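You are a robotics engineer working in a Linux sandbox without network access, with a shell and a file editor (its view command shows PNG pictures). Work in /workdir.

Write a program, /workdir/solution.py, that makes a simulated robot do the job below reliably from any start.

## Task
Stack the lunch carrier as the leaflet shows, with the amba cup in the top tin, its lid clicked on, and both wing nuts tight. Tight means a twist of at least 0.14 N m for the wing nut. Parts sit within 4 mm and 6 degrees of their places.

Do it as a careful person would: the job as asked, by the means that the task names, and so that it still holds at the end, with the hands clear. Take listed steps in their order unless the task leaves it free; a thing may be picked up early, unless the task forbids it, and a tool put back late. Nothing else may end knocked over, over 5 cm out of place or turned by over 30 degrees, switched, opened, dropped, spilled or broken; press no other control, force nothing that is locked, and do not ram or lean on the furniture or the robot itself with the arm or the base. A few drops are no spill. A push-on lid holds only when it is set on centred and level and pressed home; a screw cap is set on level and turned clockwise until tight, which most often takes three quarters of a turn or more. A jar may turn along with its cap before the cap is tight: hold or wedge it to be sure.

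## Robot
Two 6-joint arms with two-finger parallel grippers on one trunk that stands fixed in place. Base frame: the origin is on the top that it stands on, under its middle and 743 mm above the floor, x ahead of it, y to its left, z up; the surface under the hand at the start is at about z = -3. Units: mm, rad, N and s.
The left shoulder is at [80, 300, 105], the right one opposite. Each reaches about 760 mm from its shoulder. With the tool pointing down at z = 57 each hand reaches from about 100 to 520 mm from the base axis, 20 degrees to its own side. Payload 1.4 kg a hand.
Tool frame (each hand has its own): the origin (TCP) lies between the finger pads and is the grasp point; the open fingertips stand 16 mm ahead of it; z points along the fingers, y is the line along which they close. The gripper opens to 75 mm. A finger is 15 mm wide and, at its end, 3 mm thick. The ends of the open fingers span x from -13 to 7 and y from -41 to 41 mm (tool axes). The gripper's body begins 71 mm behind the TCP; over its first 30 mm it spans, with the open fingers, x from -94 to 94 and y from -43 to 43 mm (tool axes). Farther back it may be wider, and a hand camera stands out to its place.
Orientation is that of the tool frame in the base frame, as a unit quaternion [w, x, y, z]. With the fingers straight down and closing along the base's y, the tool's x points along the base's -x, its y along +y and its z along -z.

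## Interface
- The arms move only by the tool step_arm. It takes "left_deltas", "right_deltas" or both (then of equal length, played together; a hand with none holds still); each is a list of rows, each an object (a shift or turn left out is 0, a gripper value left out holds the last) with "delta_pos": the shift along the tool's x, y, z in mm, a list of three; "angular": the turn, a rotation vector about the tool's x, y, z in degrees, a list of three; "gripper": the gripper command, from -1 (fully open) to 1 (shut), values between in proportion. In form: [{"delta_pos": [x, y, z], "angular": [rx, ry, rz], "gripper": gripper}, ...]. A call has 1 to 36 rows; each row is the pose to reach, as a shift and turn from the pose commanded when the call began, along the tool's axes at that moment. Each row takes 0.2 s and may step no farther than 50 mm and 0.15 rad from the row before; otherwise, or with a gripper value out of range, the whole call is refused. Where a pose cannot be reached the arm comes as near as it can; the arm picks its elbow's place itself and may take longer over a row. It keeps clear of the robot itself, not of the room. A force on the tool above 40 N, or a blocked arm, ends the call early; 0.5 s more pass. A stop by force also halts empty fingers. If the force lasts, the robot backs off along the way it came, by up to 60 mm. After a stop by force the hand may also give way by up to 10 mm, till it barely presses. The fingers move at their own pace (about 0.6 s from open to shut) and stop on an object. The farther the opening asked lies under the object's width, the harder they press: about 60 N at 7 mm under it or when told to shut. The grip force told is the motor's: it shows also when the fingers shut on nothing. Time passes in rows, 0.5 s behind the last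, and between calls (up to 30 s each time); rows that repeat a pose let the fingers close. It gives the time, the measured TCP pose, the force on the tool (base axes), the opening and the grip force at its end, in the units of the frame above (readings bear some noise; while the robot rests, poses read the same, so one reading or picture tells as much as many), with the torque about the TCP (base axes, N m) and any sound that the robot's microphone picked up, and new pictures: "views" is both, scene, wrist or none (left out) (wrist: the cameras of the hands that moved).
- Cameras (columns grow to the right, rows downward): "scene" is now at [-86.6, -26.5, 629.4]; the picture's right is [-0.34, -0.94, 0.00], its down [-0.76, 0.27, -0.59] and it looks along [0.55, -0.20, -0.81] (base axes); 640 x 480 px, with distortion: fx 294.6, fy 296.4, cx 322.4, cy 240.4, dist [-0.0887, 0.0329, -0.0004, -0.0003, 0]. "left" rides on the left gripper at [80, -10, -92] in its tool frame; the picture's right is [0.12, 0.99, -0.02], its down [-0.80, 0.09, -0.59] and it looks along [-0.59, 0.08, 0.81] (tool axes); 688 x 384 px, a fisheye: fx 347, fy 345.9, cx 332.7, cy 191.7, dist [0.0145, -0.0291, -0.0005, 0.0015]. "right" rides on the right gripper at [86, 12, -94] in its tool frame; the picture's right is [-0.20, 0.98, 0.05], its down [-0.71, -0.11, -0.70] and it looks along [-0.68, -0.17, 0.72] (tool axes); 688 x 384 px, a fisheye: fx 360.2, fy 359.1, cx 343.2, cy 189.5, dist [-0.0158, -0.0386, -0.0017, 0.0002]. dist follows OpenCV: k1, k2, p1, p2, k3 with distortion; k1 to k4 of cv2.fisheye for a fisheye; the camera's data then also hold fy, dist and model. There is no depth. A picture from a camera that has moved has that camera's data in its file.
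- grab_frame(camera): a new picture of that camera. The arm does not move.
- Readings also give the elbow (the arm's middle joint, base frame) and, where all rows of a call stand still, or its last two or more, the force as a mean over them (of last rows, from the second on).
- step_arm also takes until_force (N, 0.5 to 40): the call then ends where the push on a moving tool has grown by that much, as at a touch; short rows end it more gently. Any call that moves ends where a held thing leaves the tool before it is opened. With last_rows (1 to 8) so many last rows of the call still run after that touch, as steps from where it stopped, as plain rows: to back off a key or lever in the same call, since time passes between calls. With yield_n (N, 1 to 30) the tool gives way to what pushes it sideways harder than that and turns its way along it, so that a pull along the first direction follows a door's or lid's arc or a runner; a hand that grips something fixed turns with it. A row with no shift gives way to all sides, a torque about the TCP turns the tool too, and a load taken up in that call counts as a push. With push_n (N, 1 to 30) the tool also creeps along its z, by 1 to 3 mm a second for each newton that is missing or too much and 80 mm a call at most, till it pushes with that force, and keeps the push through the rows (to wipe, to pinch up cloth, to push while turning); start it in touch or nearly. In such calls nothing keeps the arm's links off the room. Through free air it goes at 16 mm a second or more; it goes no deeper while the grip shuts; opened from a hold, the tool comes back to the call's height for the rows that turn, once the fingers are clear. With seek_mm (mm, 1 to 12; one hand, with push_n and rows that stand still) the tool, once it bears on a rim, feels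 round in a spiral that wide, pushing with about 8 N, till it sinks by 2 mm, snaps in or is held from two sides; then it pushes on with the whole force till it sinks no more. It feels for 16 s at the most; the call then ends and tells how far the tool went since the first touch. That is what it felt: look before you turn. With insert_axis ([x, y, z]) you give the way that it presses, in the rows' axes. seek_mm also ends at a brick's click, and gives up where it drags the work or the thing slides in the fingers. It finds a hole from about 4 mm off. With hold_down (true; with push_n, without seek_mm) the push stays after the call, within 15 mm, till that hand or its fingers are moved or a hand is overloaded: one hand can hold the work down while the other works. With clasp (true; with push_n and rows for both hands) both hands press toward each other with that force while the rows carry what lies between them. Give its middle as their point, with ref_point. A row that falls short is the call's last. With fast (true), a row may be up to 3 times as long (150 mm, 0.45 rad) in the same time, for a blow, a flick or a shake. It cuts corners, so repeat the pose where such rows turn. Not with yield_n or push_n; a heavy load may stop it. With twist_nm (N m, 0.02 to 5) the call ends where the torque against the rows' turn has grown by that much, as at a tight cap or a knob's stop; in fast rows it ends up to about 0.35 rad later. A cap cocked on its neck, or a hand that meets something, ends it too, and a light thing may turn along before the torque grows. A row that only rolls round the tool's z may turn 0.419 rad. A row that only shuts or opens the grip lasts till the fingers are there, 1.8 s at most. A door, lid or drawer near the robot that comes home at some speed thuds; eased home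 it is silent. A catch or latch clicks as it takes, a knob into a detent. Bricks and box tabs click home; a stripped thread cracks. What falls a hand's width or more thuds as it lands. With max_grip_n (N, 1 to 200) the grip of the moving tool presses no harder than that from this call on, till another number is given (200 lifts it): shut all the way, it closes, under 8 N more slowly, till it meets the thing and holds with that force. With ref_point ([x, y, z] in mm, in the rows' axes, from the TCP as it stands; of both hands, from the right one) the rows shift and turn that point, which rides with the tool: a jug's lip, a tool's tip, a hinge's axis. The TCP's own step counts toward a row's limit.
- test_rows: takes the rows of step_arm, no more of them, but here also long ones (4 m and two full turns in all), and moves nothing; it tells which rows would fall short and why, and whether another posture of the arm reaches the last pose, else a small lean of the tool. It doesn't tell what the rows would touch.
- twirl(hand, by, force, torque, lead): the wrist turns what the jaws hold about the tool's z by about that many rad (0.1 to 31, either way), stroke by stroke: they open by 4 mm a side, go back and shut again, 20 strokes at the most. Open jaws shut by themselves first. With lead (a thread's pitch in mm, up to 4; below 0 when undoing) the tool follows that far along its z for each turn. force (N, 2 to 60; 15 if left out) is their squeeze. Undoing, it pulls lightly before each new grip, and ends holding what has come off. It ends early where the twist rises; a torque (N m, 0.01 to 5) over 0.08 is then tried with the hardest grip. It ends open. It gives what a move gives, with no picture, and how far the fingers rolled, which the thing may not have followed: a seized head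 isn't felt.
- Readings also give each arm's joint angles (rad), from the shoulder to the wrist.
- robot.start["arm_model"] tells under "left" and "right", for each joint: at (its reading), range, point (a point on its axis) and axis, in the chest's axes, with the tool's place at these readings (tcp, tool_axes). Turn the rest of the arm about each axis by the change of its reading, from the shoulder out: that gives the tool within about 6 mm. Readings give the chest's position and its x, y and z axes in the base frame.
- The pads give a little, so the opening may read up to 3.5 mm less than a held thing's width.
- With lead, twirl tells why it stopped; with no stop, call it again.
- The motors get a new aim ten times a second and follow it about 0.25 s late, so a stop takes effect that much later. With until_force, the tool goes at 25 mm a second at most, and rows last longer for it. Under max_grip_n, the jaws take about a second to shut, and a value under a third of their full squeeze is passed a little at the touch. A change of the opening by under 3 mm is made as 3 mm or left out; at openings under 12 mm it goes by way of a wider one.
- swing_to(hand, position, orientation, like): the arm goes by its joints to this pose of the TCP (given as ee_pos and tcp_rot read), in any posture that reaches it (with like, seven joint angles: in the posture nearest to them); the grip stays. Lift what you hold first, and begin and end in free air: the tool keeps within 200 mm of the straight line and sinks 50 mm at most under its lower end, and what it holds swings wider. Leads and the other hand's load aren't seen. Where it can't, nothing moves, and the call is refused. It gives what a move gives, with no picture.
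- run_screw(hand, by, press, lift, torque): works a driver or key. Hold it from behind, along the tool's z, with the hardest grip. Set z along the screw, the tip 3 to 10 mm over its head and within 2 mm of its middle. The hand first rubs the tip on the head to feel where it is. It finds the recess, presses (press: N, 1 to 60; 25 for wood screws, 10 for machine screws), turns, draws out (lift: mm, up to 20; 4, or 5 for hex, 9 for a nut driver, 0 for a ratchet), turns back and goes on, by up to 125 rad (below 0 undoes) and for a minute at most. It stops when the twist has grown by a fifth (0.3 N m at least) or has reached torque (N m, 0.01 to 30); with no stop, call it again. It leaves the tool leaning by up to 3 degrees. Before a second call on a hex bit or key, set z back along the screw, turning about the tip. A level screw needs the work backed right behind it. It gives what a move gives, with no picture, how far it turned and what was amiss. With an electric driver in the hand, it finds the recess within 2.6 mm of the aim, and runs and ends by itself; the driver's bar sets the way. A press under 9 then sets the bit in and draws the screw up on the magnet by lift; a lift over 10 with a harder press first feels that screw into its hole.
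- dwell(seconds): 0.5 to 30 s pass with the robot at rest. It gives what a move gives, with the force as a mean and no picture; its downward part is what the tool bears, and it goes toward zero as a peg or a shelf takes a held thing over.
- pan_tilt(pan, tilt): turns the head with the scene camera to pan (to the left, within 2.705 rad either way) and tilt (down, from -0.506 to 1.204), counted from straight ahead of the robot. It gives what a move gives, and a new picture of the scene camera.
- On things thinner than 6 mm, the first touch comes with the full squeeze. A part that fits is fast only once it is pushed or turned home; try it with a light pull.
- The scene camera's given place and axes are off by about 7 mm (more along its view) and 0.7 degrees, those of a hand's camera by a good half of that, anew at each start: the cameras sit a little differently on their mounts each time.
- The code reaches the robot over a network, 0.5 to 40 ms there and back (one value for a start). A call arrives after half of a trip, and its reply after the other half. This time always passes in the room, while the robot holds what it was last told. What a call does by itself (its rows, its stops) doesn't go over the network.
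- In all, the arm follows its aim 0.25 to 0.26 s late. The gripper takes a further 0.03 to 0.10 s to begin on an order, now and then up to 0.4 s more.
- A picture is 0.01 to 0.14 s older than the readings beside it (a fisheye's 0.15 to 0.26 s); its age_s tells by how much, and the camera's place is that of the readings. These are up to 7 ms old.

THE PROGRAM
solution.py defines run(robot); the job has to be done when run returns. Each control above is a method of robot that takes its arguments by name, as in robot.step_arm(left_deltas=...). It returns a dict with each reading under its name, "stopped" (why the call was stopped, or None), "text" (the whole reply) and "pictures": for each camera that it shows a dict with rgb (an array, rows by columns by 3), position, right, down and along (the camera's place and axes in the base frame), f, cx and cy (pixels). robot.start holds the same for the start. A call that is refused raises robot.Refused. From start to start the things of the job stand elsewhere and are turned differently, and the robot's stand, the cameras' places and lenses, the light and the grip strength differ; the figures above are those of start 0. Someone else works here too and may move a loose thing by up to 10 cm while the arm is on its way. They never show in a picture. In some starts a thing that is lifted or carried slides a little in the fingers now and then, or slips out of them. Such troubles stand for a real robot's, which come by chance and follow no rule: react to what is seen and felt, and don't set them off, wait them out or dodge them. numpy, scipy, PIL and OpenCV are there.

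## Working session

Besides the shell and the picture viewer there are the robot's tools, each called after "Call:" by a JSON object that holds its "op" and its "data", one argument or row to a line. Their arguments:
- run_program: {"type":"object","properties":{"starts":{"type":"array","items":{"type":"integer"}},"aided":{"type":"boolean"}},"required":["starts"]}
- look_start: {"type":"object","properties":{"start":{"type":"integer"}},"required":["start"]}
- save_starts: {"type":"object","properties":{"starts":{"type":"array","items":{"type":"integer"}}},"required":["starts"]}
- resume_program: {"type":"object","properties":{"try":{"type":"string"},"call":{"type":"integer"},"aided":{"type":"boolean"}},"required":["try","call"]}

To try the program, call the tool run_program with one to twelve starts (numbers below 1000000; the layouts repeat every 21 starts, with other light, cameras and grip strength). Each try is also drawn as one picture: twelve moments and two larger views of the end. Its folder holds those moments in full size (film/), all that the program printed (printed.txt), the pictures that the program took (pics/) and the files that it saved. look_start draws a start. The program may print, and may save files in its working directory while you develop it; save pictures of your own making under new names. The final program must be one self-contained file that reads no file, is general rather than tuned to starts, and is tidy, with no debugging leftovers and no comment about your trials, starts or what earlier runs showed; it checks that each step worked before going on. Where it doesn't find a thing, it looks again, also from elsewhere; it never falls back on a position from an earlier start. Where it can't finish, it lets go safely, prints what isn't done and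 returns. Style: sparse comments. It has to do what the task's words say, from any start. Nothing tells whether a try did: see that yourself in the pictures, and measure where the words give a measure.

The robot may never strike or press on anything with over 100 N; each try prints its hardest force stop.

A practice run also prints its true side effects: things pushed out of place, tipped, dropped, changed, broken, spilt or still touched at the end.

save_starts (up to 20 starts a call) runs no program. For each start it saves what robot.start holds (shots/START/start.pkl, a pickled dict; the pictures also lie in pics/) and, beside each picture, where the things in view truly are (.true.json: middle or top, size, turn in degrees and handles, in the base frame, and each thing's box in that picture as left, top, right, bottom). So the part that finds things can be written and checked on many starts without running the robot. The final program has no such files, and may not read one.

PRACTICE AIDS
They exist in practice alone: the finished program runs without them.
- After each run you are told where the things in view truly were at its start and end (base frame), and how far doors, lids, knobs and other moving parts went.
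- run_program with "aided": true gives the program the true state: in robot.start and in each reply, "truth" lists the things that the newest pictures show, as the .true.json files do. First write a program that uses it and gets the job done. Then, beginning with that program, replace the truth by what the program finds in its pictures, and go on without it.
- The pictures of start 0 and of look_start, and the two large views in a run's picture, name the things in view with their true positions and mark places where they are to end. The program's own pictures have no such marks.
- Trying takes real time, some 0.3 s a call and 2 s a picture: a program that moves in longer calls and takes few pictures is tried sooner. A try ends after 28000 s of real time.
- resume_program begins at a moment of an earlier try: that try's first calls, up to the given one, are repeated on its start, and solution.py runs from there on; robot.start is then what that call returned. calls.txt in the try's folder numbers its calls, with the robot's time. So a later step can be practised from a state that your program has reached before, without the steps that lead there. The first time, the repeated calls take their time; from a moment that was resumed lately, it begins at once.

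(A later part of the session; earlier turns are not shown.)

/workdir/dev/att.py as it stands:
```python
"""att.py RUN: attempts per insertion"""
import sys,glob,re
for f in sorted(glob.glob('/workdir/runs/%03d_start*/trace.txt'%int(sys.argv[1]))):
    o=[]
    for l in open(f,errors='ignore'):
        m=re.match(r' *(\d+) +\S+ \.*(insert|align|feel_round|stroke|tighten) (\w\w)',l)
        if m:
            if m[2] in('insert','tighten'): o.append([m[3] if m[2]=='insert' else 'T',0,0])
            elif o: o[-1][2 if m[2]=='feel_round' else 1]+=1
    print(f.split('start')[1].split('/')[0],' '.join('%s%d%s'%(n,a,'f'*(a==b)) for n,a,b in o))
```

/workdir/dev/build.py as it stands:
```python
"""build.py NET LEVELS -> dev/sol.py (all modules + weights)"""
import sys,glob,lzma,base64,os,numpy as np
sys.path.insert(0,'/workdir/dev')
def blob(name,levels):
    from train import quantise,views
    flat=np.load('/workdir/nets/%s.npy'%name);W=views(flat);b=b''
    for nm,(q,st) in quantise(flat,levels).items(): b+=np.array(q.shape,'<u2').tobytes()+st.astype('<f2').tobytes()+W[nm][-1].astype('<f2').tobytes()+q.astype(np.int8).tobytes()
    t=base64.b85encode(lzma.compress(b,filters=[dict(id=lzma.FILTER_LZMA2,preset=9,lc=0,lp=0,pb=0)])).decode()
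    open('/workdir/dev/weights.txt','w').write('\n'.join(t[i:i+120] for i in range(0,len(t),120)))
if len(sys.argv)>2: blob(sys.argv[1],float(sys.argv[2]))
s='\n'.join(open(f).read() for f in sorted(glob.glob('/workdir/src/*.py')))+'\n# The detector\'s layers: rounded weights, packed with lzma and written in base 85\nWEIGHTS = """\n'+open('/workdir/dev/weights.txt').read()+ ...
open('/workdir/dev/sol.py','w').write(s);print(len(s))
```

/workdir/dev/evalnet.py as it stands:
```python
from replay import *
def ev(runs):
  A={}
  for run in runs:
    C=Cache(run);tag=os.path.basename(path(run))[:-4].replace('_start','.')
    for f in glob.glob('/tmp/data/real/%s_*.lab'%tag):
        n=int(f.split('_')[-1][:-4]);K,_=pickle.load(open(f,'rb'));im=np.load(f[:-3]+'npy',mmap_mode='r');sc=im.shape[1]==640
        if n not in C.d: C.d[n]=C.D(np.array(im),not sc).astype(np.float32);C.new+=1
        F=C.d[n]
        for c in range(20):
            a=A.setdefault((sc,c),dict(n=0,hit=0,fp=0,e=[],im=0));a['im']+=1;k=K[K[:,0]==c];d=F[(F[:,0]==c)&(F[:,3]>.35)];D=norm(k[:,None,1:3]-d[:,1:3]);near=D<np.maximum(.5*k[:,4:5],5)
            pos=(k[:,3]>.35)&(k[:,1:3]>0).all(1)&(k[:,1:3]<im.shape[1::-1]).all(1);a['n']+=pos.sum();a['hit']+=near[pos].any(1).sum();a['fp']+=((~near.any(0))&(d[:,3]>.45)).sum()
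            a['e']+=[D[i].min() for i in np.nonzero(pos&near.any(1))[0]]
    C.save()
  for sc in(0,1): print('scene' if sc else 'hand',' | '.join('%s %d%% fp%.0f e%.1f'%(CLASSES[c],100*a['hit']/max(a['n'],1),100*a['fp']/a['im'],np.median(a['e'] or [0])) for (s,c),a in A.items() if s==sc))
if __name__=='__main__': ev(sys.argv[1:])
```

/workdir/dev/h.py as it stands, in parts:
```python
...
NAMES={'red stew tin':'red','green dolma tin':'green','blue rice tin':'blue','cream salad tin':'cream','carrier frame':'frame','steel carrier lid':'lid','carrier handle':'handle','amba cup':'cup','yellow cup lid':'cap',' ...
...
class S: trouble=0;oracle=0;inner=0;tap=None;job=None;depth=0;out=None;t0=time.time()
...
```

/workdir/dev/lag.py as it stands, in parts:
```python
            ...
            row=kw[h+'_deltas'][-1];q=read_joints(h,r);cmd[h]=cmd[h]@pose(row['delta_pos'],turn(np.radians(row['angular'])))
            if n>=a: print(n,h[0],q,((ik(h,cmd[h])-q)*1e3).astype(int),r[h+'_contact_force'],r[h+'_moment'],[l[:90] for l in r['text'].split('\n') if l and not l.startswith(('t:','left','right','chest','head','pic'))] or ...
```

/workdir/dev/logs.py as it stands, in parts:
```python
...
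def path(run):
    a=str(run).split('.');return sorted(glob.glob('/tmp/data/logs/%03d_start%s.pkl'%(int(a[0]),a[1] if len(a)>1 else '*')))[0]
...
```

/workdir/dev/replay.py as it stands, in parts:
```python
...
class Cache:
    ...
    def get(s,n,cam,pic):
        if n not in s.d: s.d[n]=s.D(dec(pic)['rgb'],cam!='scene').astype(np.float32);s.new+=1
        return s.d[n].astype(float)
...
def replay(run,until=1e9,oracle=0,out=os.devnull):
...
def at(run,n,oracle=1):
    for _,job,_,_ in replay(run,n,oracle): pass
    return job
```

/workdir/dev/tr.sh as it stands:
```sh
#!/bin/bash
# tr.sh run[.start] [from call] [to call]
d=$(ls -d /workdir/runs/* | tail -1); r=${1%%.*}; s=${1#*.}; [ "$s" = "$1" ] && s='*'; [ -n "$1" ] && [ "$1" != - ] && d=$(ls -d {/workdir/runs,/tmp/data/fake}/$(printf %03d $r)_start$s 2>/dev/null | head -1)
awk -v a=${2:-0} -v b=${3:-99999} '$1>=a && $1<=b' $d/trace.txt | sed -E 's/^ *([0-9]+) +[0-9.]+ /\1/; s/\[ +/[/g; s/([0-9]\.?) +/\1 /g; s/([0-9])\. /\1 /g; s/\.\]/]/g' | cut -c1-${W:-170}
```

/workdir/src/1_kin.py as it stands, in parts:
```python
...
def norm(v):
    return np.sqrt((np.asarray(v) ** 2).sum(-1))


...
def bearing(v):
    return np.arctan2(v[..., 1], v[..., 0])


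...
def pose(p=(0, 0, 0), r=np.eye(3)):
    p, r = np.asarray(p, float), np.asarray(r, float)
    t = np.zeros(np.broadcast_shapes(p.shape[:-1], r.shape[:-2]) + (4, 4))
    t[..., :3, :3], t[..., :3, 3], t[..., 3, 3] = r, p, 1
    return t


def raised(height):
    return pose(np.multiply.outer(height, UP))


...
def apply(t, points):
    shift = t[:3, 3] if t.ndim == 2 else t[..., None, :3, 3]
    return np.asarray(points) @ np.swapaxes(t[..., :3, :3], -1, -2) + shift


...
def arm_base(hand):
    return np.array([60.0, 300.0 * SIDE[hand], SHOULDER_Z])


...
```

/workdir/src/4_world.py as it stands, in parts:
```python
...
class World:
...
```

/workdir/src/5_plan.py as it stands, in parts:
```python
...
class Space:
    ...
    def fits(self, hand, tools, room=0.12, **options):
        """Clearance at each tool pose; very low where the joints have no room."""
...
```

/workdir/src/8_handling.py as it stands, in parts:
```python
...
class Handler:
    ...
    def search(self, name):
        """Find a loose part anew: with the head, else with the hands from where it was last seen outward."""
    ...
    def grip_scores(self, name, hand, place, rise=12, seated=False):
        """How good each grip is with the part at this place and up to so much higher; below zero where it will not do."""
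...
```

Call:
{"op": "run_program", "data": {
  "starts": [71,77,82,66,68,80,81,70,73,69],
  "aided": true
}}

```text
start 71: the program ran to its end; ended at 1608 s after 1212 calls; force stops 0; side effects: none; picture: runs/031_start71/film.png
truly, at the start (base frame, mm): carrier frame middle [299.0, 106.0, 104.0], turned 175.0 degrees; red stew tin middle [536.0, 420.0, 17.0], turned -177.0 degrees; green dolma tin middle [321.0, 482.0, 17.0], turned 10.0 degrees; blue rice tin middle [211.0, -155.0, 17.0], turned -29.0 degrees; cream salad tin middle [413.0, 240.0, 17.0], turned -78.0 degrees; amba cup middle [95.0, 139.0, 8.0], turned -54.0 degrees; steel carrier lid middle [240.0, 290.0, 9.0], turned -140.0 degrees; carrier handle middle [207.0, -457.0, 20.0], turned -118.0 degrees; yellow cup lid middle [584.0, -271.0, -1.0], turned -20.0 degrees; wing nut middle [594.0, -274.0, 10.0], turned -80.0 degrees; wing nut middle [324.0, -255.0, 1.0], turned -158.0 degrees; peg block middle [355.0, -363.0, 16.0], turned -109.0 degrees; lunch carrier leaflet middle [610.0, 55.0, 134.0], turned -93.0 degrees
truly, at the end (base frame, mm): carrier frame middle [312.0, 26.0, 104.0], turned 103.0 degrees; red stew tin middle [312.0, 26.0, 23.0], turned 104.0 degrees; green dolma tin middle [312.0, 26.0, 65.0], turned -77.0 degrees; blue rice tin middle [313.0, 27.0, 106.0], turned -77.0 degrees; cream salad tin middle [313.0, 27.0, 148.0], turned -77.0 degrees; steel carrier lid middle [313.0, 27.0, 179.0], turned -102.0 degrees; carrier handle middle [313.0, 27.0, 219.0], turned -77.0 degrees; wing nut middle [297.0, 91.0, 216.0], turned 98.0 degrees; wing nut middle [327.0, -40.0, 216.0], turned 108.0 degrees; peg block middle [355.0, -363.0, 16.0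], turned -109.0 degrees
survey24 fr54 re138! gr214 bl296 cr409 cu454 ca803!!!!!!!! li846 ha917! nu1009 se1206 calls 1212 cpu 258 real 2292

start 77: the program ran to its end; ended at 1410 s after 1071 calls; force stops 0; side effects: none; picture: runs/031_start77/film.png
truly, at the start (base frame, mm): carrier frame middle [257.0, 142.0, 103.0], turned 9.0 degrees; red stew tin middle [197.0, -30.0, 20.0], turned -162.0 degrees; green dolma tin middle [238.0, 342.0, 20.0], turned 136.0 degrees; blue rice tin middle [461.0, 62.0, 20.0], turned 152.0 degrees; cream salad tin middle [633.0, 530.0, 20.0], turned 62.0 degrees; amba cup middle [449.0, -54.0, 11.0], turned -116.0 degrees; steel carrier lid middle [511.0, 259.0, 13.0], turned -88.0 degrees; carrier handle middle [392.0, 617.0, 23.0], turned 13.0 degrees; yellow cup lid middle [269.0, -151.0, 3.0], turned -19.0 degrees; wing nut middle [284.0, -315.0, 5.0], turned -125.0 degrees; wing nut middle [273.0, -172.0, 14.0], turned -78.0 degrees; peg block middle [348.0, -266.0, 9.0], turned -45.0 degrees; lunch carrier leaflet middle [680.0, 66.0, 135.0], turned -98.0 degrees
truly, at the end (base frame, mm): carrier frame middle [312.0, 23.0, 103.0], turned -88.0 degrees; red stew tin middle [313.0, 23.0, 26.0], turned -88.0 degrees; green dolma tin middle [313.0, 23.0, 66.0], turned 93.0 degrees; blue rice tin middle [312.0, 23.0, 106.0], turned 92.0 degrees; cream salad tin middle [312.0, 22.0, 145.0], turned -88.0 degrees; steel carrier lid middle [312.0, 20.0, 176.0], turned 134.0 degrees; carrier handle middle [312.0, 22.0, 214.0], turned -87.0 degrees; wing nut middle [310.0, 87.0, 210.0], turned 103.0 degrees; wing nut middle [315.0, -42.0, 210.0], turned -170.0 degrees; peg block middle [348.0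, -266.0, 9.0], turned -45.0 degrees; myrtle sprig middle [185.0, -878.0, 103.0], turned -101.0 degrees
survey24 fr52 re131 gr232 bl294 cr617! cu665 ca777 li829 ha885 nu983 se1065! calls 1071 cpu 259 real 2150

start 82: the program ran to its end; ended at 1319 s after 1035 calls; force stops 0; side effects: none; picture: runs/031_start82/film.png
truly, at the start (base frame, mm): carrier frame middle [485.0, 141.0, 107.0], turned 145.0 degrees; red stew tin middle [372.0, 427.0, 22.0], turned -159.0 degrees; green dolma tin middle [209.0, 230.0, 22.0], turned -43.0 degrees; blue rice tin middle [617.0, 641.0, 22.0], turned 82.0 degrees; cream salad tin middle [145.0, -94.0, 22.0], turned -85.0 degrees; amba cup middle [578.0, -166.0, 13.0], turned 13.0 degrees; steel carrier lid middle [545.0, 391.0, 14.0], turned 78.0 degrees; carrier handle middle [455.0, -51.0, 25.0], turned 5.0 degrees; yellow cup lid middle [155.0, 93.0, 4.0], turned 42.0 degrees; wing nut middle [158.0, 81.0, 15.0], turned 60.0 degrees; wing nut middle [330.0, -279.0, 6.0], turned 89.0 degrees; peg block middle [479.0, -221.0, 10.0], turned -78.0 degrees
truly, at the end (base frame, mm): carrier frame middle [321.0, 15.0, 107.0], turned 101.0 degrees; red stew tin middle [321.0, 15.0, 28.0], turned 101.0 degrees; green dolma tin middle [321.0, 15.0, 69.0], turned -80.0 degrees; blue rice tin middle [321.0, 14.0, 110.0], turned -79.0 degrees; cream salad tin middle [320.0, 15.0, 151.0], turned -79.0 degrees; steel carrier lid middle [319.0, 15.0, 182.0], turned 52.0 degrees; carrier handle middle [320.0, 15.0, 221.0], turned 101.0 degrees; wing nut middle [333.0, -50.0, 218.0], turned 122.0 degrees; wing nut middle [308.0, 80.0, 218.0], turned 103.0 degrees; myrtle sprig middle [241.0, -843.0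, 102.0], turned -99.0 degrees; red candle middle [94.0, -814.0, 56.0], turned -99.0 degrees; peg block middle [479.0, -221.0, 10.0], turned -78.0 degrees; myrtle sprig middle [229.0, -921.0, 102.0], turned -99.0 degrees
survey24 fr52 re140! gr242 bl315 cr373 cu413 ca536 li584 ha642 nu727 se1029!!! calls 1035 cpu 213 real 1950

start 66: the program ran to its end; ended at 1175 s after 884 calls; force stops 0; side effects: tiffin cup lid is still touched; picture: runs/031_start66/film.png
truly, at the start (base frame, mm): carrier frame middle [440.0, -236.0, 98.0], turned -106.0 degrees; red stew tin middle [460.0, -409.0, 13.0], turned 99.0 degrees; green dolma tin middle [384.0, -39.0, 13.0], turned -110.0 degrees; blue rice tin middle [472.0, 162.0, 13.0], turned 23.0 degrees; cream salad tin middle [138.0, 70.0, 13.0], turned -75.0 degrees; amba cup middle [347.0, -517.0, 4.0], turned 157.0 degrees; steel carrier lid middle [250.0, -122.0, 6.0], turned -96.0 degrees; carrier handle middle [244.0, -325.0, 16.0], turned 107.0 degrees; yellow cup lid middle [655.0, -697.0, -4.0], turned 33.0 degrees; wing nut middle [622.0, -646.0, -3.0], turned 176.0 degrees; wing nut middle [625.0, -437.0, -3.0], turned 27.0 degrees; peg block middle [504.0, -576.0, 12.0], turned -53.0 degrees
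truly, at the end (base frame, mm): carrier frame middle [313.0, 96.0, 98.0], turned -92.0 degrees; red stew tin middle [313.0, 96.0, 19.0], turned -91.0 degrees; green dolma tin middle [313.0, 95.0, 60.0], turned -93.0 degrees; blue rice tin middle [313.0, 97.0, 101.0], turned 89.0 degrees; cream salad tin middle [313.0, 96.0, 141.0], turned -91.0 degrees; amba cup middle [312.0, 95.0, 139.0], turned -71.0 degrees; steel carrier lid middle [219.0, -137.0, 6.0], turned -95.0 degrees; carrier handle middle [244.0, -325.0, 16.0], turned 107.0 degrees; yellow cup lid middle [311.0, 91.0, 173.0], turned 145.0 degrees; wing nut middle [622.0, -646.0, -3.0], turned 176.0 degrees; wing nut middle [625.0, -437.0, -3.0], turned 27.0 degrees; lunch carrier leaflet middle [664.0, -158.0, 134.0], turned -79.0 degrees
survey24 fr56 re141 gr253! bl341 cr404 cu451   File "/workdir/dev/sol.py", line 1344, in bring
  File "/workdir/dev/h.py", line 56, in g
  File "/workdir/dev/sol.py", line 1042, in slide
sol.Trouble: out of reach
calls 884 cpu 147 real 1583

start 68: the program ran to its end; ended at 1145 s after 795 calls; force stops 0; side effects: none; picture: runs/031_start68/film.png
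truly, at the start (base frame, mm): carrier frame middle [409.0, 74.0, 101.0], turned 157.0 degrees; red stew tin middle [209.0, 331.0, 16.0], turned -90.0 degrees; green dolma tin middle [404.0, -112.0, 16.0], turned 85.0 degrees; blue rice tin middle [212.0, 165.0, 16.0], turned 27.0 degrees; cream salad tin middle [384.0, 457.0, 16.0], turned -68.0 degrees; amba cup middle [546.0, -292.0, 7.0], turned 160.0 degrees; steel carrier lid middle [450.0, 240.0, 8.0], turned -126.0 degrees; carrier handle middle [546.0, 439.0, 19.0], turned -155.0 degrees; yellow cup lid middle [377.0, -378.0, -2.0], turned -106.0 degrees; wing nut middle [281.0, -230.0, 0.0], turned 149.0 degrees; wing nut middle [546.0, -192.0, 0.0], turned 106.0 degrees; peg block middle [478.0, -265.0, 15.0], turned -113.0 degrees; lunch carrier leaflet middle [626.0, 66.0, 126.0], turned -87.0 degrees
truly, at the end (base frame, mm): carrier frame middle [317.0, -3.0, 101.0], turned 88.0 degrees; red stew tin middle [317.0, -3.0, 22.0], turned 89.0 degrees; green dolma tin middle [317.0, -3.0, 63.0], turned 88.0 degrees; blue rice tin middle [317.0, -3.0, 103.0], turned -91.0 degrees; cream salad tin middle [317.0, -4.0, 144.0], turned -92.0 degrees; steel carrier lid middle [317.0, -5.0, 175.0], turned -179.0 degrees; carrier handle middle [317.0, -3.0, 214.0], turned 88.0 degrees; wing nut middle [315.0, -69.0, 211.0], turned 117.0 degrees; wing nut middle [319.0, 62.0, 211.0], turned 101.0 degrees; peg block middle [478.0, -265.0, 15.0], turned -113.0 degrees
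survey24 fr52 re127 gr202 bl273 cr346 cu390 ca487! li531 ha592 nu697 se789 calls 795 cpu 203 real 1697

start 80: the program ran to its end; ended at 1537 s after 1106 calls; force stops 0; side effects: none; picture: runs/031_start80/film.png
truly, at the start (base frame, mm): carrier frame middle [412.0, -134.0, 103.0], turned -5.0 degrees; red stew tin middle [392.0, 98.0, 19.0], turned -28.0 degrees; green dolma tin middle [195.0, -8.0, 19.0], turned -98.0 degrees; blue rice tin middle [455.0, 280.0, 19.0], turned 76.0 degrees; cream salad tin middle [455.0, -333.0, 19.0], turned -126.0 degrees; amba cup middle [307.0, -595.0, 10.0], turned -158.0 degrees; steel carrier lid middle [271.0, 203.0, 12.0], turned -107.0 degrees; carrier handle middle [238.0, -362.0, 22.0], turned 62.0 degrees; wing nut middle [384.0, -618.0, 4.0], turned -74.0 degrees; wing nut middle [406.0, -549.0, 4.0], turned -129.0 degrees; peg block middle [472.0, -475.0, 8.0], turned -37.0 degrees; lunch carrier leaflet middle [663.0, -197.0, 121.0], turned -90.0 degrees
truly, at the end (base frame, mm): carrier frame middle [328.0, -42.0, 103.0], turned 84.0 degrees; red stew tin middle [328.0, -41.0, 25.0], turned -96.0 degrees; green dolma tin middle [329.0, -43.0, 65.0], turned -96.0 degrees; blue rice tin middle [328.0, -43.0, 105.0], turned 83.0 degrees; cream salad tin middle [327.0, -43.0, 145.0], turned -96.0 degrees; steel carrier lid middle [327.0, -43.0, 176.0], turned -138.0 degrees; carrier handle middle [328.0, -42.0, 214.0], turned 84.0 degrees; wing nut middle [321.0, -107.0, 211.0], turned 136.0 degrees; wing nut middle [335.0, 22.0, 211.0], turned 85.0 degrees; peg block middle [472.0, -475.0, 8.0], turned -37.0 degrees
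survey24 fr52 re156 gr233 bl303! cr448 cu508 ca654! li700 ha778 nu1001! se1100 calls 1106 cpu 283 real 2239

start 81: the program ran to its end; ended at 1470 s after 1001 calls; force stops 0; side effects: none; picture: runs/031_start81/film.png
truly, at the start (base frame, mm): carrier frame middle [379.0, -228.0, 112.0], turned -107.0 degrees; red stew tin middle [441.0, 173.0, 23.0], turned -149.0 degrees; green dolma tin middle [415.0, -15.0, 23.0], turned -32.0 degrees; blue rice tin middle [131.0, 121.0, 23.0], turned 107.0 degrees; cream salad tin middle [192.0, -61.0, 23.0], turned 132.0 degrees; amba cup middle [154.0, -652.0, 13.0], turned -72.0 degrees; steel carrier lid middle [203.0, -498.0, 15.0], turned 169.0 degrees; carrier handle middle [414.0, -480.0, 26.0], turned 104.0 degrees; yellow cup lid middle [298.0, -619.0, 4.0], turned 39.0 degrees; wing nut middle [544.0, -589.0, 6.0], turned -69.0 degrees; wing nut middle [505.0, -666.0, 6.0], turned 79.0 degrees; peg block middle [425.0, -653.0, 22.0], turned -106.0 degrees
truly, at the end (base frame, mm): carrier frame middle [319.0, 19.0, 112.0], turned -91.0 degrees; red stew tin middle [319.0, 19.0, 29.0], turned 90.0 degrees; green dolma tin middle [319.0, 18.0, 72.0], turned -91.0 degrees; blue rice tin middle [319.0, 18.0, 115.0], turned 89.0 degrees; cream salad tin middle [320.0, 20.0, 158.0], turned 89.0 degrees; steel carrier lid middle [319.0, 21.0, 191.0], turned -35.0 degrees; carrier handle middle [319.0, 19.0, 232.0], turned 89.0 degrees; wing nut middle [318.0, -51.0, 227.0], turned 109.0 degrees; wing nut middle [320.0, 88.0, 227.0], turned 100.0 degrees; peg block middle [425.0, -653.0, 22.0], turned -106.0 degrees
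survey24 fr113 re196 gr296 bl378 cr450 cu497 ca562 li644 ha694 nu795 se995!!!!!! calls 1001 cpu 276 real 2105

start 70: the simulator could not run this start; take another

start 73: the program ran to its end; ended at 1192 s after 886 calls; force stops 0; side effects: none; picture: runs/031_start73/film.png
truly, at the start (base frame, mm): carrier frame middle [248.0, 143.0, 104.0], turned 61.0 degrees; red stew tin middle [203.0, 373.0, 21.0], turned -82.0 degrees; green dolma tin middle [379.0, 405.0, 21.0], turned -101.0 degrees; blue rice tin middle [396.0, -18.0, 21.0], turned 130.0 degrees; cream salad tin middle [123.0, -59.0, 21.0], turned -87.0 degrees; amba cup middle [295.0, -200.0, 12.0], turned 105.0 degrees; steel carrier lid middle [30.0, 512.0, 13.0], turned -2.0 degrees; carrier handle middle [311.0, 597.0, 23.0], turned -57.0 degrees; yellow cup lid middle [378.0, -329.0, 3.0], turned -159.0 degrees; wing nut middle [300.0, -261.0, 5.0], turned -38.0 degrees; wing nut middle [425.0, -118.0, 5.0], turned -176.0 degrees; peg block middle [429.0, -181.0, 9.0], turned -37.0 degrees; lunch carrier leaflet middle [572.0, 226.0, 142.0], turned -89.0 degrees
truly, at the end (base frame, mm): carrier frame middle [271.0, 39.0, 104.0], turned 89.0 degrees; red stew tin middle [272.0, 39.0, 26.0], turned 90.0 degrees; green dolma tin middle [271.0, 39.0, 67.0], turned -90.0 degrees; blue rice tin middle [272.0, 39.0, 107.0], turned 90.0 degrees; cream salad tin middle [272.0, 38.0, 147.0], turned -91.0 degrees; steel carrier lid middle [273.0, 38.0, 177.0], turned 168.0 degrees; carrier handle middle [271.0, 38.0, 216.0], turned -91.0 degrees; wing nut middle [270.0, -26.0, 212.0], turned 108.0 degrees; wing nut middle [272.0, 104.0, 212.0], turned 103.0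 degrees; myrtle sprig middle [345.0, -852.0, 107.0], turned -87.0 degrees; peg block middle [429.0, -181.0, 9.0], turned -37.0 degrees; lunch carrier leaflet middle [572.0, 226.0, 142.0], turned -89.0 degrees; red candle middle [196.0, -861.0, 54.0], turned -87.0 degrees
survey24 fr50 re133 gr210 bl392 cr464 cu515 ca588 li638 ha690 nu788 se880 calls 886 cpu 193 real 1772

start 69: the program ran to its end; ended at 1498 s after 1071 calls; force stops 0; side effects: none; picture: runs/031_start69/film.png
truly, at the start (base frame, mm): carrier frame middle [284.0, 301.0, 94.0], turned 162.0 degrees; red stew tin middle [419.0, 96.0, 12.0], turned -89.0 degrees; green dolma tin middle [183.0, 516.0, 12.0], turned -126.0 degrees; blue rice tin middle [421.0, 759.0, 12.0], turned -166.0 degrees; cream salad tin middle [408.0, 503.0, 12.0], turned -103.0 degrees; amba cup middle [101.0, -155.0, 3.0], turned 60.0 degrees; steel carrier lid middle [169.0, 713.0, 5.0], turned 174.0 degrees; carrier handle middle [145.0, 65.0, 14.0], turned 166.0 degrees; yellow cup lid middle [289.0, -226.0, -5.0], turned -63.0 degrees; wing nut middle [356.0, -45.0, -3.0], turned -118.0 degrees; wing nut middle [422.0, -182.0, -3.0], turned 79.0 degrees; lunch carrier leaflet middle [630.0, 357.0, 120.0], turned -88.0 degrees; peg block middle [474.0, -73.0, 11.0], turned -63.0 degrees
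truly, at the end (base frame, mm): carrier frame middle [298.0, 7.0, 94.0], turned 109.0 degrees; red stew tin middle [298.0, 7.0, 18.0], turned -70.0 degrees; green dolma tin middle [299.0, 8.0, 57.0], turned 109.0 degrees; blue rice tin middle [298.0, 7.0, 97.0], turned 109.0 degrees; cream salad tin middle [299.0, 8.0, 136.0], turned 109.0 degrees; steel carrier lid middle [298.0, 8.0, 166.0], turned -27.0 degrees; carrier handle middle [299.0, 8.0, 204.0], turned 109.0 degrees; wing nut middle [319.0, -53.0, 202.0], turned 150.0 degrees; wing nut middle [278.0, 68.0, 202.0], turned 121.0 degrees; myrtle sprig middle [321.0, -746.0, 98.0], turned -91.0 degrees; red candle middle [171.0, -742.0, 48.0], turned -91.0 degrees; myrtle sprig middle [319.0, -830.0, 98.0], turned -91.0 degrees; red candle middle [170.0, -799.0, 48.0], turned -91.0 degrees; candle block middle [319.0, -830.0, 16.0], turned -91.0 degrees; lunch carrier leaflet middle [630.0, 357.0, 120.0], turned -88.0 degrees; candle block middle [169.0, -828.0, 6.0], turned -91.0 degrees
survey24 fr56 re129 gr201 bl270 cr329 cu414!! ca491 li602 ha661 nu757 se1065!!! calls 1071 cpu 281 real 2292
```

```bash
cd /workdir/dev; cat /tmp/data/labelh.log; tail -4 ../train_e.log; python3 att.py 31; for s in 71 77 82 66 68 80 81 69; do echo "$s: $(grep -a TROUBLE ../runs/031_start$s/trace.txt | grep -a -v -E 'no free way|no place to look' | sed -E 's/^ *([0-9]+) .*TROUBLE /\1 /' | cut -c1-60 | tr '\n' ';')"; done; cat st.sh brief.sh
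```

```text
030.53 906 kept 450 bad 2
030.57 828 kept 434 bad 24
0.01 step 300 heat 0.587 curve 0.322 pt 2.08 cv 0.88
0.03 step 849 heat 0.602 curve 0.336 pt 2.06 cv 0.89
0.04 step 1342 heat 0.587 curve 0.328 pt 2.03 cv 0.89
0.05 step 2163 heat 0.590 curve 0.324 pt 2.05 cv 0.88
66 re1 gr0f gr1 bl2f cr1 cu1 ca7f ca3f ca0f
68 re1 gr1f bl1 cr1f cu1 ca1 li1 ha1 nu1 se1f
69 re1 gr1 bl1 cr1f cu1 ca1 li5 ha1 nu1 se5f
71 re1 gr1 bl1 cr3 cu1 ca2 li1f ha1 nu1 se6f
73 re1 gr1f bl5 cr1 cu1 ca1 li1 ha1 nu1 se1f
77 re1f gr2 bl1 cr7f cr1f cu1 ca1 li1 ha1f nu1 se1
80 re1 gr1f bl1 cr5f cu1 ca1 li1f ha1 nu4 nu1 se1f
81 re1 gr2f bl1 cr1 cu1 ca1 li3 ha1 nu1 se2
82 re1f gr1 bl1 cr1 cu1 ca1 li1 ha1 nu1 se7f se1f
71: 130 the red does not sit in its place;487 the fingers missed the second nut;508 the fingers missed the second nut;517 the second nut is not to be seen;551 the fingers missed the second nut;557 the second nut is out of reach;634 the second nut is nowhere to be seen;643 the second nut is not to be seen;779 the right arm fell short;852 the right arm fell short;
77: 548 the cream does not go on;984 the second nut is out of reach;
82: 132 the red does not sit in its place;955 the second nut does not go on;960 stopped in row 16 (left hand): the held thing left the t;971 the second nut is not to be seen;
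66: 162 stopped in row 5 (left hand): the held thing left the to;479 the cap is not to be seen;506 the cap is not to be seen;537 the cap is not to be seen;591 the fingers missed the cap;600 things lie otherwise than expected;757 the cap does not go on;840 out of reach;884 out of reach;
68: 401 the cap is not to be seen;
80: 295 the blue does not sit in its place;510 the second nut is out of reach;931 out of reach;
81: 299 the arm would meet the robot;306 the arm would meet the robot;812 the second nut is not to be seen;827 the second nut lies otherwise than expected;836 the second nut lies otherwise than expected;842 the second nut is out of reach;856 the second nut lies otherwise than expected;865 the second nut lies otherwise than expected;
69: 339 the left arm fell short;352 the arm would meet the robot;367 the left arm fell short;789 the fingers missed the second nut;795 the second nut is out of reach;808 the second nut is out of reach;
#!/bin/bash
# st.sh run from to : compact trace with errors
W=400 /workdir/dev/tr.sh "$@" | grep -av "every row is\|reaches\|let_go\|persist\|-> True\|-> fn\|CHECKP" | sed -E 's/(see [a-z]+).*\|/\1/; s/ \[[0-9. ]* 0 0 0 ?\]$//; s/^([0-9]+)\.*/\1 /; s/ learn=True//; s/(nudge [a-z]+ \[[^]]*\]).*/\1/; s/ left/ L/; s/ right/ R/' | cut -c1-${W:-90} | tr '\n' ';'; echo
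#!/bin/bash
W=${W:-110} /workdir/dev/tr.sh "$@" | grep -av "every row is\|reaches\|let_go\|persist\|locate\|slide\|nudge\|gaze\|\.see \|sweep\|best_turn\|-> [TAf]\|free_places\|CHECKP\|close_in\|withdraw\|face \|\.jaws\|/-\?137 rest" | sed -E 's/^([0-9]+) ?\.*/\1 /; s/ A\([0-9, ]*\)//g; s/ fn//; s/ \{\}//' | tr '\n' ';'; echo
```

```bash
cd /workdir/dev; sed -i "s#glob.glob('/tmp/data/real/%s_\*.lab'%tag)#glob.glob('/tmp/data/[rh]e*/%s_*.lab'%tag)#" evalnet.py; python3 evalnet.py 030.53 030.57; cp weights.txt weights_c.txt; python3 build.py e_ema 12; python3 evalnet.py 030.53 030.57; ./st.sh 31.66 451 480 | cut -c1-1500
```

```text
hand red 56% fp0 e6.0 | green 3% fp0 e5.0 | blue 66% fp0 e6.2 | cream 70% fp0 e4.5 | ear 71% fp1 e1.6 | tip 37% fp3 e1.6 | foot 65% fp2 e1.8 | frame 35% fp0 e4.5 | knob 68% fp0 e3.8 | eye 54% fp0 e1.4 | gripend 74% fp1 e1.9 | grip 58% fp1 e4.9 | cup 79% fp0 e1.6 | cap 84% fp0 e0.9 | well 66% fp0 e2.1 | nut 93% fp2 e1.2 | wing 89% fp5 e0.8 | hub 83% fp5 e1.3 | finger 86% fp0 e0.1 | block 43% fp1 e3.3
scene red 90% fp0 e1.5 | green 93% fp0 e1.2 | blue 82% fp0 e1.3 | cream 80% fp1 e1.4 | ear 92% fp42 e0.9 | tip 81% fp10 e1.3 | foot 94% fp1 e1.2 | frame 100% fp0 e1.5 | knob 92% fp0 e1.2 | eye 83% fp2 e0.7 | gripend 95% fp1 e1.2 | grip 81% fp1 e1.7 | cup 95% fp1 e0.4 | cap 90% fp1 e0.5 | well 74% fp2 e0.9 | nut 96% fp2 e0.9 | wing 92% fp5 e1.1 | hub 93% fp5 e1.6 | finger 0% fp1 e0.0 | block 86% fp1 e1.6
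404345
hand red 0% fp0 e0.0 | green 1% fp0 e4.3 | blue 6% fp0 e2.8 | cream 40% fp0 e2.6 | ear 74% fp3 e1.6 | tip 58% fp2 e1.8 | foot 78% fp3 e1.7 | frame 35% fp0 e6.4 | knob 74% fp0 e3.7 | eye 78% fp2 e1.7 | gripend 83% fp3 e1.9 | grip 71% fp0 e4.3 | cup 68% fp0 e1.7 | cap 82% fp0 e1.1 | well 63% fp0 e2.5 | nut 93% fp2 e1.1 | wing 90% fp7 e1.0 | hub 88% fp3 e1.5 | finger 93% fp0 e1.0 | block 60% fp2 e3.8
scene red 90% fp0 e1.2 | green 95% fp0 e1.3 | blue 86% fp0 e0.9 | cream 76% fp0 e1.4 | ear 95% fp17 e0.8 | tip 70% fp6 e1.6 | foot 96% fp2 e0.8 | frame 94% fp0 e0.9 | knob 92% fp1 e1.2 | eye 86% fp6 e0.9 | gripend 93% fp0 e1.3 | grip 87% fp1 e1.9 | cup 97% fp1 e0.6 | cap 92% fp0 e0.5 | well 72% fp1 e1.5 | nut 96% fp4 e0.7 | wing 90% fp10 e1.2 | hub 95% fp5 e2.1 | finger 0% fp2 e0.0 | block 92% fp2 e1.9
451 see L frame[-0.6 -1.2 -0.2 0.1] cup[-0.3 -1.2 -0.2 0 ];451 sits cup;451 DONE fitting the cup [([312.0, 94.0, 139.0], -89.0, 0)] [([313.0, 95.0, 98.0], -92.0, ;451 locate cap None;451 face [659 -701.7 -9 ];451 gaze -0.779 0.554;452 JUMP second nut [625.8 -658.9];452 see scene frame[-0.7 -1.4 -0.2 0 ] cap[4 -4.8 -0.4 0 ];452 close_cup;452 stack cap;452 clear_cap;452 take cap {};452 stage cap {};452 drag cap;452 travel L T[250 480 230]/-137 rest=1;453 jaws R 0 max_grip_n=20;454  -> 0;454 travel R T[637 -695 36]/58;456 see R frame[-0.7 -1.4 -0.2 0 ] cap[5.5 -5.5 -0.3 0 ];456 close_in R fn (right);456 slide R T[639 -696 23]/58 5;458 see R frame[-0.7 -1.4 -0.2 0 ] cap[5.4 -5.2 -0.3 0 ];458 nudge R [0.7 -0.3 -3 -0 -0 0 ];460 see R frame[-0.7 -1.4 -0.2 0 ] cap[5.3 -4.9 -0.3 0 ];460 nudge R [-0.3 0.5 -3.5 -0 0 0 ];462 see R frame[-0.7 -1.4 -0.2 0 ] cap[5.2 -4.8 -0.3 0 ];462 nudge R [-0.4 0.7 -2.6 0 0 -0 ];464 see R frame[-0.7 -1.4 -0.2 0 ] cap[5.3 -4.8 -0.3 0 ];464 nudge R [2.9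 -2 7.1 -0 -0 0 ];465 slide R T[638 -695 4]/58 4;466 slide R T[548 -695 4]/58 6 start=T[638 -695 4]/58;467 withdraw R [0 0 1];467 slide R T[555 -694 45]/59;468 inspect [575.3 -701.8 0.1] 200;468 go_and_see R [575.3 -701.8 0.1] 200 (0.9,1.45);468 travel R T[542 -697 87]/49 75;470 see R frame[-0.7 -1.4 -0.2 0 ] cap[-76.7 -4.8 -0.4 0 ];470 go_and_see R [575.3 -701.8 -9 ] 178 (1.1,1.25) ();470 travel R T[543 -706 74]/42 75;472 see R frame[-0.7 -1.4 -0.2 0 ] cap[-76.7 -4.8 -0.5 0 ];472 go_and_see R [575.3 -701.8 
```

```bash
cd /workdir/dev; (nohup python3 label.py 031.66 031.68 031.69 031.71 031.73 031.77 031.80 031.81 031.82 > /tmp/data/label31.log 2>&1 &); sleep 5; cp weights.txt weights_e1.txt; cp weights_c.txt weights.txt; python3 build.py; python3 view.py 031.66 3 md 464 470 479 497 589 620; ./brief.sh 31.66 480 660 | sed -E 's/[0-9]+ (travel|go_and_see)[^;]*;//g' | cut -c1-1500
```

```text
404356
484 search cap;485 JUMP cap [647.3 -694.7];489 inspect [657.7 -701.1 -9.1] 200;491 JUMP second nut [626.1 -649.2];491 close_cup;491 stack cap;491 clear_cap;491 take cap;491 stage cap;491 drag cap;492  -> 0;501 inspect [572.9 -701.8 0 ] 200;503 pick cap right T[8 -0 15]/0;506 TROUBLE the cap is not to be seen;506 recover;511 search cap;512 JUMP cap [648.4 -698.9];516 inspect [654.6 -701.1 -9 ] 200;518 close_cup;518 stack cap;518 clear_cap;518 take cap;518 stage cap;518 drag cap;519  -> 0;532 inspect [570 -703 0.1] 200;534 pick cap right T[5 -5 15]/-45;537 TROUBLE the cap is not to be seen;537 recover;542 search cap;543 JUMP cap [649.3 -692.9];547 inspect [652.9 -700.1 -8.8] 200;549 close_cup;549 stack cap;549 clear_cap;549 take cap;549 stage cap;549 drag cap;550  -> 0;561 inspect [567.9 -702.3 0.2] 200;563 stage cap;563 drag cap;564  -> 0;571 inspect [528.7 -722.8 0.2] 200;573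 pick cap right T[-7 2 15]/164;590  -> 0;591  -> 65.6;591 TROUBLE the fingers missed the cap;591 recover;597 close_cup;597 stack cap;597 clear_cap;597 take cap;597 stage cap;597 drag cap;598  -> 0;600 JUMP cap [535.7 -723.8];600 TROUBLE things lie otherwise than expected;600 recover;606 close_cup;606 stack cap;606 clear_cap;606 take cap;606 pick cap right T[2 -7 15]/-75;623  -> 44.8;626  -> right;627 insert cap right;627 present cap right;631 watch right [[310.9 92.5 164 ]] (0.631,0.781) ();633 study cap right;633 watch right [[310.9 92.5 164 ]] (0.8,1.2) ();637 engage cap right;637 align cap right;643 en
```

View /workdir/m1.png

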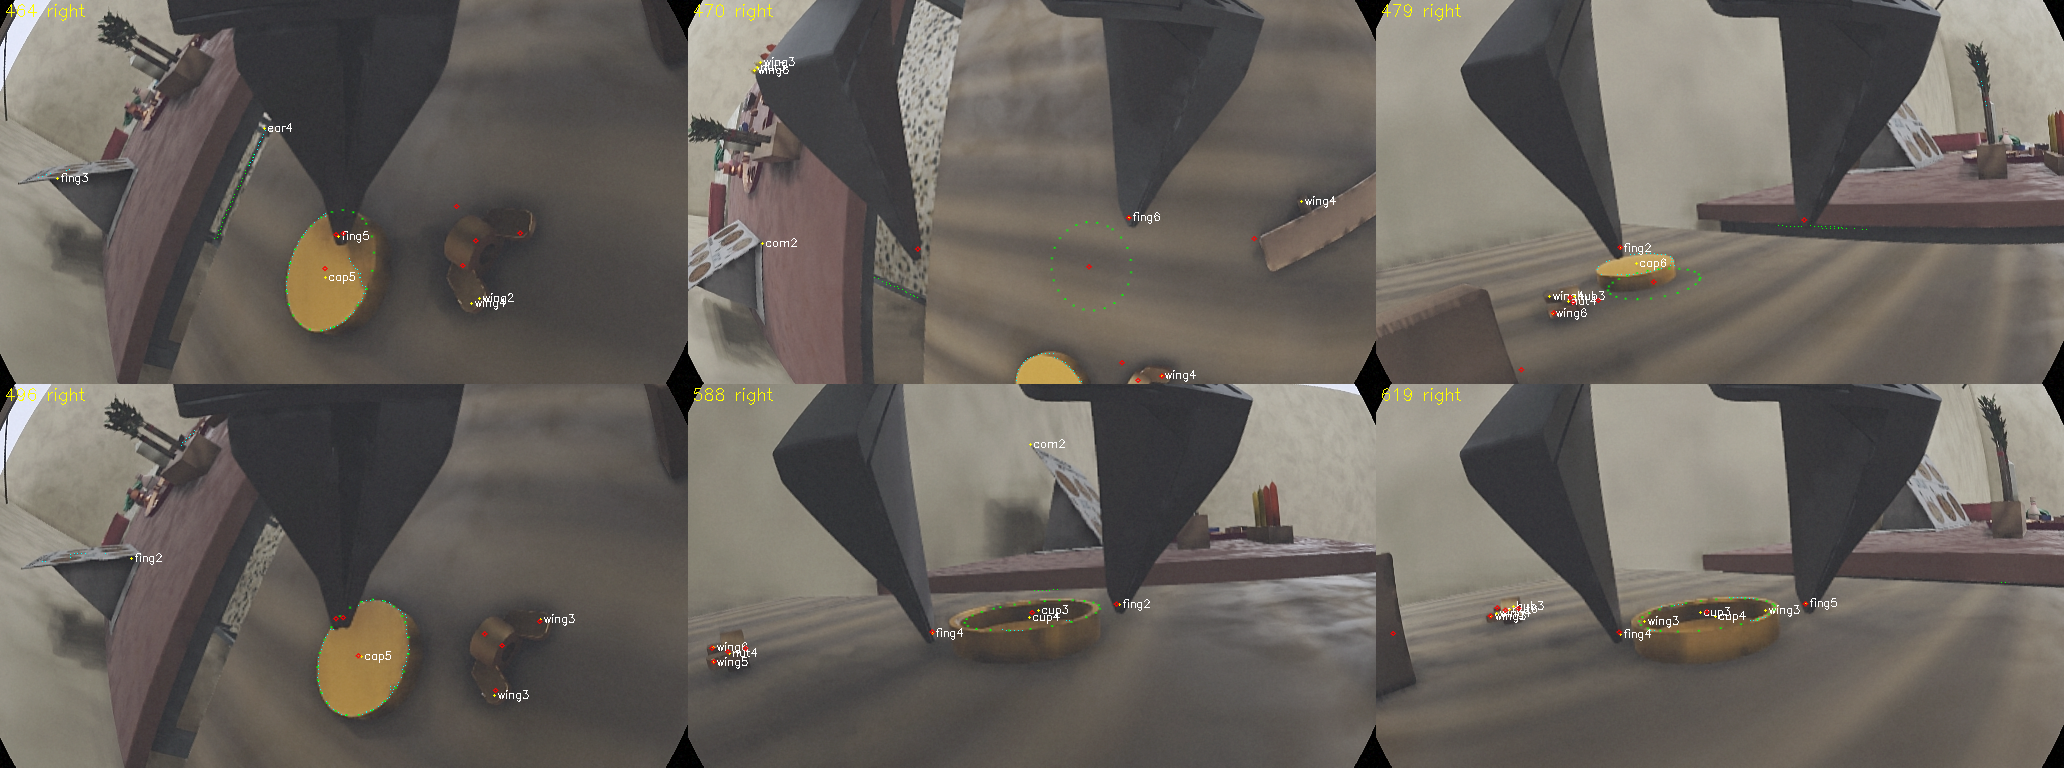

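```bash
cd /workdir/dev; cat > path.py <<'EOF'
"""path.py RUN hand part from to: fingertip place (own estimate), force, truth of the part"""
from replay import *
from h import NAMES
run,hand,part,a,b=sys.argv[1:6];a,b=int(a),int(b);rd=World.read;last=[None]
def read(w,r):
    rd(w,r);n=S.tap.n;t=[(*map(int,t['centre']),t['tilt']) for t in S.tap.truth if NAMES.get(t['name'])==part];p=apply(w.pose(hand),16*UP)-w.table*UP
    if n>=a and p[2]<float(os.environ.get('Z',1e3)): print(n,p.round(),np.round(r[hand+'_contact_force']),*(t if t!=last[0] else []),end='; ');last[0]=t
World.read=read;np.set_printoptions(precision=0,formatter={'float':lambda v:'%d'%v})
for _ in replay(run,b,int(os.environ.get('OR',1))): pass
EOF
Z=16 python3 path.py 031.66 right cap 455 600; echo; grep -a -l 'drag cap' ../runs/0*/trace.txt; python3 - <<'EOF'
from replay import *
job=at('031.66',452);w=job.world;b=arm_base('right');u=(np.r_[655,-697,0]-b)*(1,1,0);print(norm(u));u/=norm(u)
for r in range(630,770,10):
    p=b*(1,1,0)+u*r+w.table*UP;g=job.grip_scores('cap','right',pose(p)).max()
    ax=aim(bearing(u),np.arange(0.2,1.5,0.04)[:,None],np.array([0,.7,1.5,1.95,-.7,-1.5,-1.95]));c=job.space.fits('right',pose(p+4*UP,ax)@raised(-16),.06,gap=0,skip=('cap',*NUTS))
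    print(r,round(g),c.max(0).clip(-9).round(),(c.argmax(0)*.04+.2))
EOF
```

```text
463 [642 -697 13] [0 0 1] (655, -697, -4, 0); 465 [642 -698 16] [-5 4 0]; 466 [647 -701 10] [0 -1 2]; 467 [562 -698 3] [5 -5 -1]; 499 [644 -701 11] [0 -1 3] (652, -697, -4, 0); 500 [561 -698 3] [6 -5 0]; 530 [645 -701 9] [0 2 1] (651, -696, -4, 0); 531 [560 -696 2] [5 -4 0]; 559 [641 -700 9] [0 1 3] (649, -696, -4, 0); 560 [557 -695 2] [5 -4 0]; 569 [600 -694 7] [3 -1 4] (603, -681, -4, 180); 570 [525 -718 7] [5 -5 2]; 577 [551 -732 13] [-8 7 -1] (552, -729, -4, 180); 579 [556 -737 5] [-8 8 -1]; 581 [565 -743 4] [-8 6 0]; 583 [565 -743 4] [4 -3 6]; 585 [565 -741 3] [5 -3 7]; 587 [565 -742 4] [4 -4 6]; 589 [565 -741 4] [4 -3 6]; 590 [567 -750 3] [2 -2 4]; 591 [552 -764 6] [-6 1 3]; 
../runs/029_start24/trace.txt
../runs/029_start38/trace.txt
../runs/031_start66/trace.txt
../runs/031_start80/trace.txt
715.2859568032914
630 26 [-9.  5.  7.  6.  5.  7.  7.] [1.  0.6 0.4 0.4 0.6 0.4 0.4]
640 16 [-9.  5.  7.  6.  5.  7.  6.] [1.  0.6 0.5 0.4 0.6 0.5 0.4]
650 -977 [-9.  4.  7.  6.  4.  7.  6.] [1.  0.6 0.5 0.4 0.6 0.5 0.4]
660 -978 [-9.  4.  7.  6.  4.  7.  6.] [1.  0.7 0.6 0.5 0.7 0.6 0.5]
670 -980 [-9.  4.  6.  6.  4.  6.  6.] [1.  0.7 0.6 0.5 0.7 0.6 0.5]
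680 -982 [-9.  4.  6.  6.  1.  6.  6.] [1.  0.8 0.6 0.6 0.8 0.6 0.6]
690 -1000 [-9.  4.  6.  6. -3.  6.  6.] [1.  0.8 0.7 0.6 0.8 0.7 0.6]
700 -1000 [-9.  3.  6.  5. -6.  6.  5.] [1.  0.8 0.8 0.7 0.9 0.7 0.7]
710 -1000 [-9.  3.  6.  5. -7.  6.  5.] [1.  0.9 0.8 0.7 0.9 0.8 0.7]
720 -1000 [-9.  3.  6.  5. -9.  6.  5.] [1.  1.  0.8 0.8 0.9 0.8 0.8]
730 -1000 [-9.  3.  6.  5. -9.  6.  5.] [1.  1.  0.9 0.8 1.  0.9 0.8]
740 -1000 [-9. -2.  6.  5. -9.  6.  5.] [1.1 1.  1.  0.9 1.  0.9 0.8]
750 -1000 [-9. -9.  5.  4. -9.  5.  4.] [1.1 1.1 1.  0.9 1.1 1.  0.9]
760 -1000 [-9. -9.  5. -5. -9.  5. -1.] [1.2 1.2 1.1 1.  1.2 1.  1. ]
```

```bash
cd /workdir/dev; cat > eng.py <<'EOF'
"""eng.py RUN part: per attempt call number, true relative place at the push and after"""
import sys,glob,re,numpy as np
from logs import path,os
o=[];on=0
for l in open('/workdir/runs/%s/trace.txt'%os.path.basename(path(sys.argv[1]))[:-4],errors='ignore'):
    m=re.match(r' *(\d+) +\S+ \.*insert (second nut|\w+) (\w+)',l)
    if m: name,hand=m[2],m[3];on=name[:2]==sys.argv[2];seen={};o+=['\n'+hand]*on
    if not on: continue
    m=re.search(r'see (left|right) (.*)\|(.*)',l)
    if m: s=re.search(name[:5]+r':(\S+)',m[2]);seen[m[1]==hand]=s[1] if s else '0';E={a.strip():np.array(b.split(),float) for a,b in re.findall(r'([a-z ]+)\[(.*?)\]',m[3])}
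    if re.search('slide.*mm=3',l): o.append('| @%s %s (%s %s)'%(l.split()[0],'%.1f,%.1f,%.1f/%.1f'%tuple(E[name]-E['frame']) if name in E and 'frame' in E else '?',seen.get(True),seen.get(False)))
    for k in('.study','.feel_round','JUMP','TROUBLE the'):
        if k in l: o.append(k[:3].strip('.')+(l.split('JUMP')[1][1:4] if k=='JUMP' else ''))
print(sys.argv[1],*o)
EOF
python3 eng.py 031.82 se; python3 eng.py 031.71 se; python3 eng.py 031.69 se;  python3 eng.py 031.80 nu; python3 eng.py 031.77 cr; python3 eng.py 031.73 bl; python3 eng.py 031.69 li
```

```text
031.82 
left st | @782 1.7,2.5,1.7/4.4 (1.9 0) fe | @805 0.8,2.0,-0.9/2.9 (2.1 0.3) fe st | @838 0.9,2.9,0.1/4.9 (2.0 1.5) fe | @855 0.2,1.3,-0.0/4.5 (2.0 1.2) fe st | @886 1.0,3.0,0.4/6.3 (2.0 0.3) fe | @915 -1.0,0.3,-0.6/4.2 (1.9 0.3) fe st | @946 -0.9,1.5,-0.3/4.9 (1.9 0.4) fe TRO TRO JUMsec 
right st | @1008 2.1,1.4,0.8/-2.3 (2.4 1.1) fe st
031.71 
right st | @1071 -0.7,-3.2,-0.7/-2.5 (2.5 2.0) fe | @1091 -0.1,-2.5,0.4/-2.2 (2.2 2.4) fe st | @1129 -0.6,-2.8,0.3/2.4 (2.3 1.1) fe | @1146 -1.1,-1.6,-0.7/5.6 (2.3 1.0) fe st | @1171 -0.9,-1.4,-0.2/4.0 (2.5 1.0) fe | @1188 -0.1,-1.4,-1.1/4.6 (2.4 1.1) fe st
031.69 
right st | @909 -1.5,0.5,1.0/2.7 (2.0 1.8) fe st | @948 0.5,0.0,1.3/-1.7 (1.6 0.6) fe st | @1006 1.6,-0.4,-1.0/-7.1 (1.1 0) fe | @1023 -0.9,0.2,0.6/-6.6 (1.0 0) fe st | @1047 0.5,1.0,0.1/-3.6 (1.5 1.3) fe st
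031.80 
right st | @871 -0.1,-2.2,-0.4/3.7 (2.6 1.4) fe | @885 -1.8,-0.1,-1.5/4.6 (2.6 1.2) fe st | @917 -1.5,-1.2,-0.6/2.9 (2.5 1.3) fe | @931 -1.6,-1.3,0.2/4.5 (2.4 1.2) 
right st | @984 1.4,-1.5,0.9/-1.1 (2.7 2.2) st
031.77 
left st JUMblo | @340 1.9,0.7,0.5/2.2 (2.7 3.0) fe JUMblo | @367 3.1,0.7,0.1/2.1 (2.7 2.9) fe st JUMblo | @405 2.7,0.4,0.4/3.1 (2.7 3.0) JUMblo fe | @441 3.2,0.2,0.5/2.8 (3.0 3.0) fe st | @485 2.8,0.3,0.7/4.0 (2.7 2.9) fe | @515 2.8,0.3,-0.3/4.0 (3.0 2.7) fe st | @541 1.3,2.1,0.8/1.8 (2.7 2.7) fe TRO JUMblo 
left st | @597 1.1,1.0,0.1/0.3 (2.8 3.0) fe
031.73 
left st | @260 1.8,0.7,-0.5/-3.4 (2.8 0.9) fe | @281 1.6,-0.1,-0.3/-5.7 (3.1 0.9) fe st | @301 0.9,0.9,-0.4/-4.9 (2.9 1.8) fe | @316 1.3,-0.2,-0.7/-5.8 (3.1 1.6) fe st | @367 -1.0,-0.7,-0.3/-0.7 (2.7 2.4)
031.69 
left st | @525 0.5,0.1,0.9/-0.6 (2.6 1.4) | @539 0.9,-0.6,0.7/-0.7 (2.8 0.6) st | @564 1.6,-1.3,1.3/-1.1 (2.8 0.6) | @575 0.2,-0.1,1.6/-1.0 (2.8 0) fe st | @592 0.9,0.5,1.8/-0.7 (2.6 0)
```

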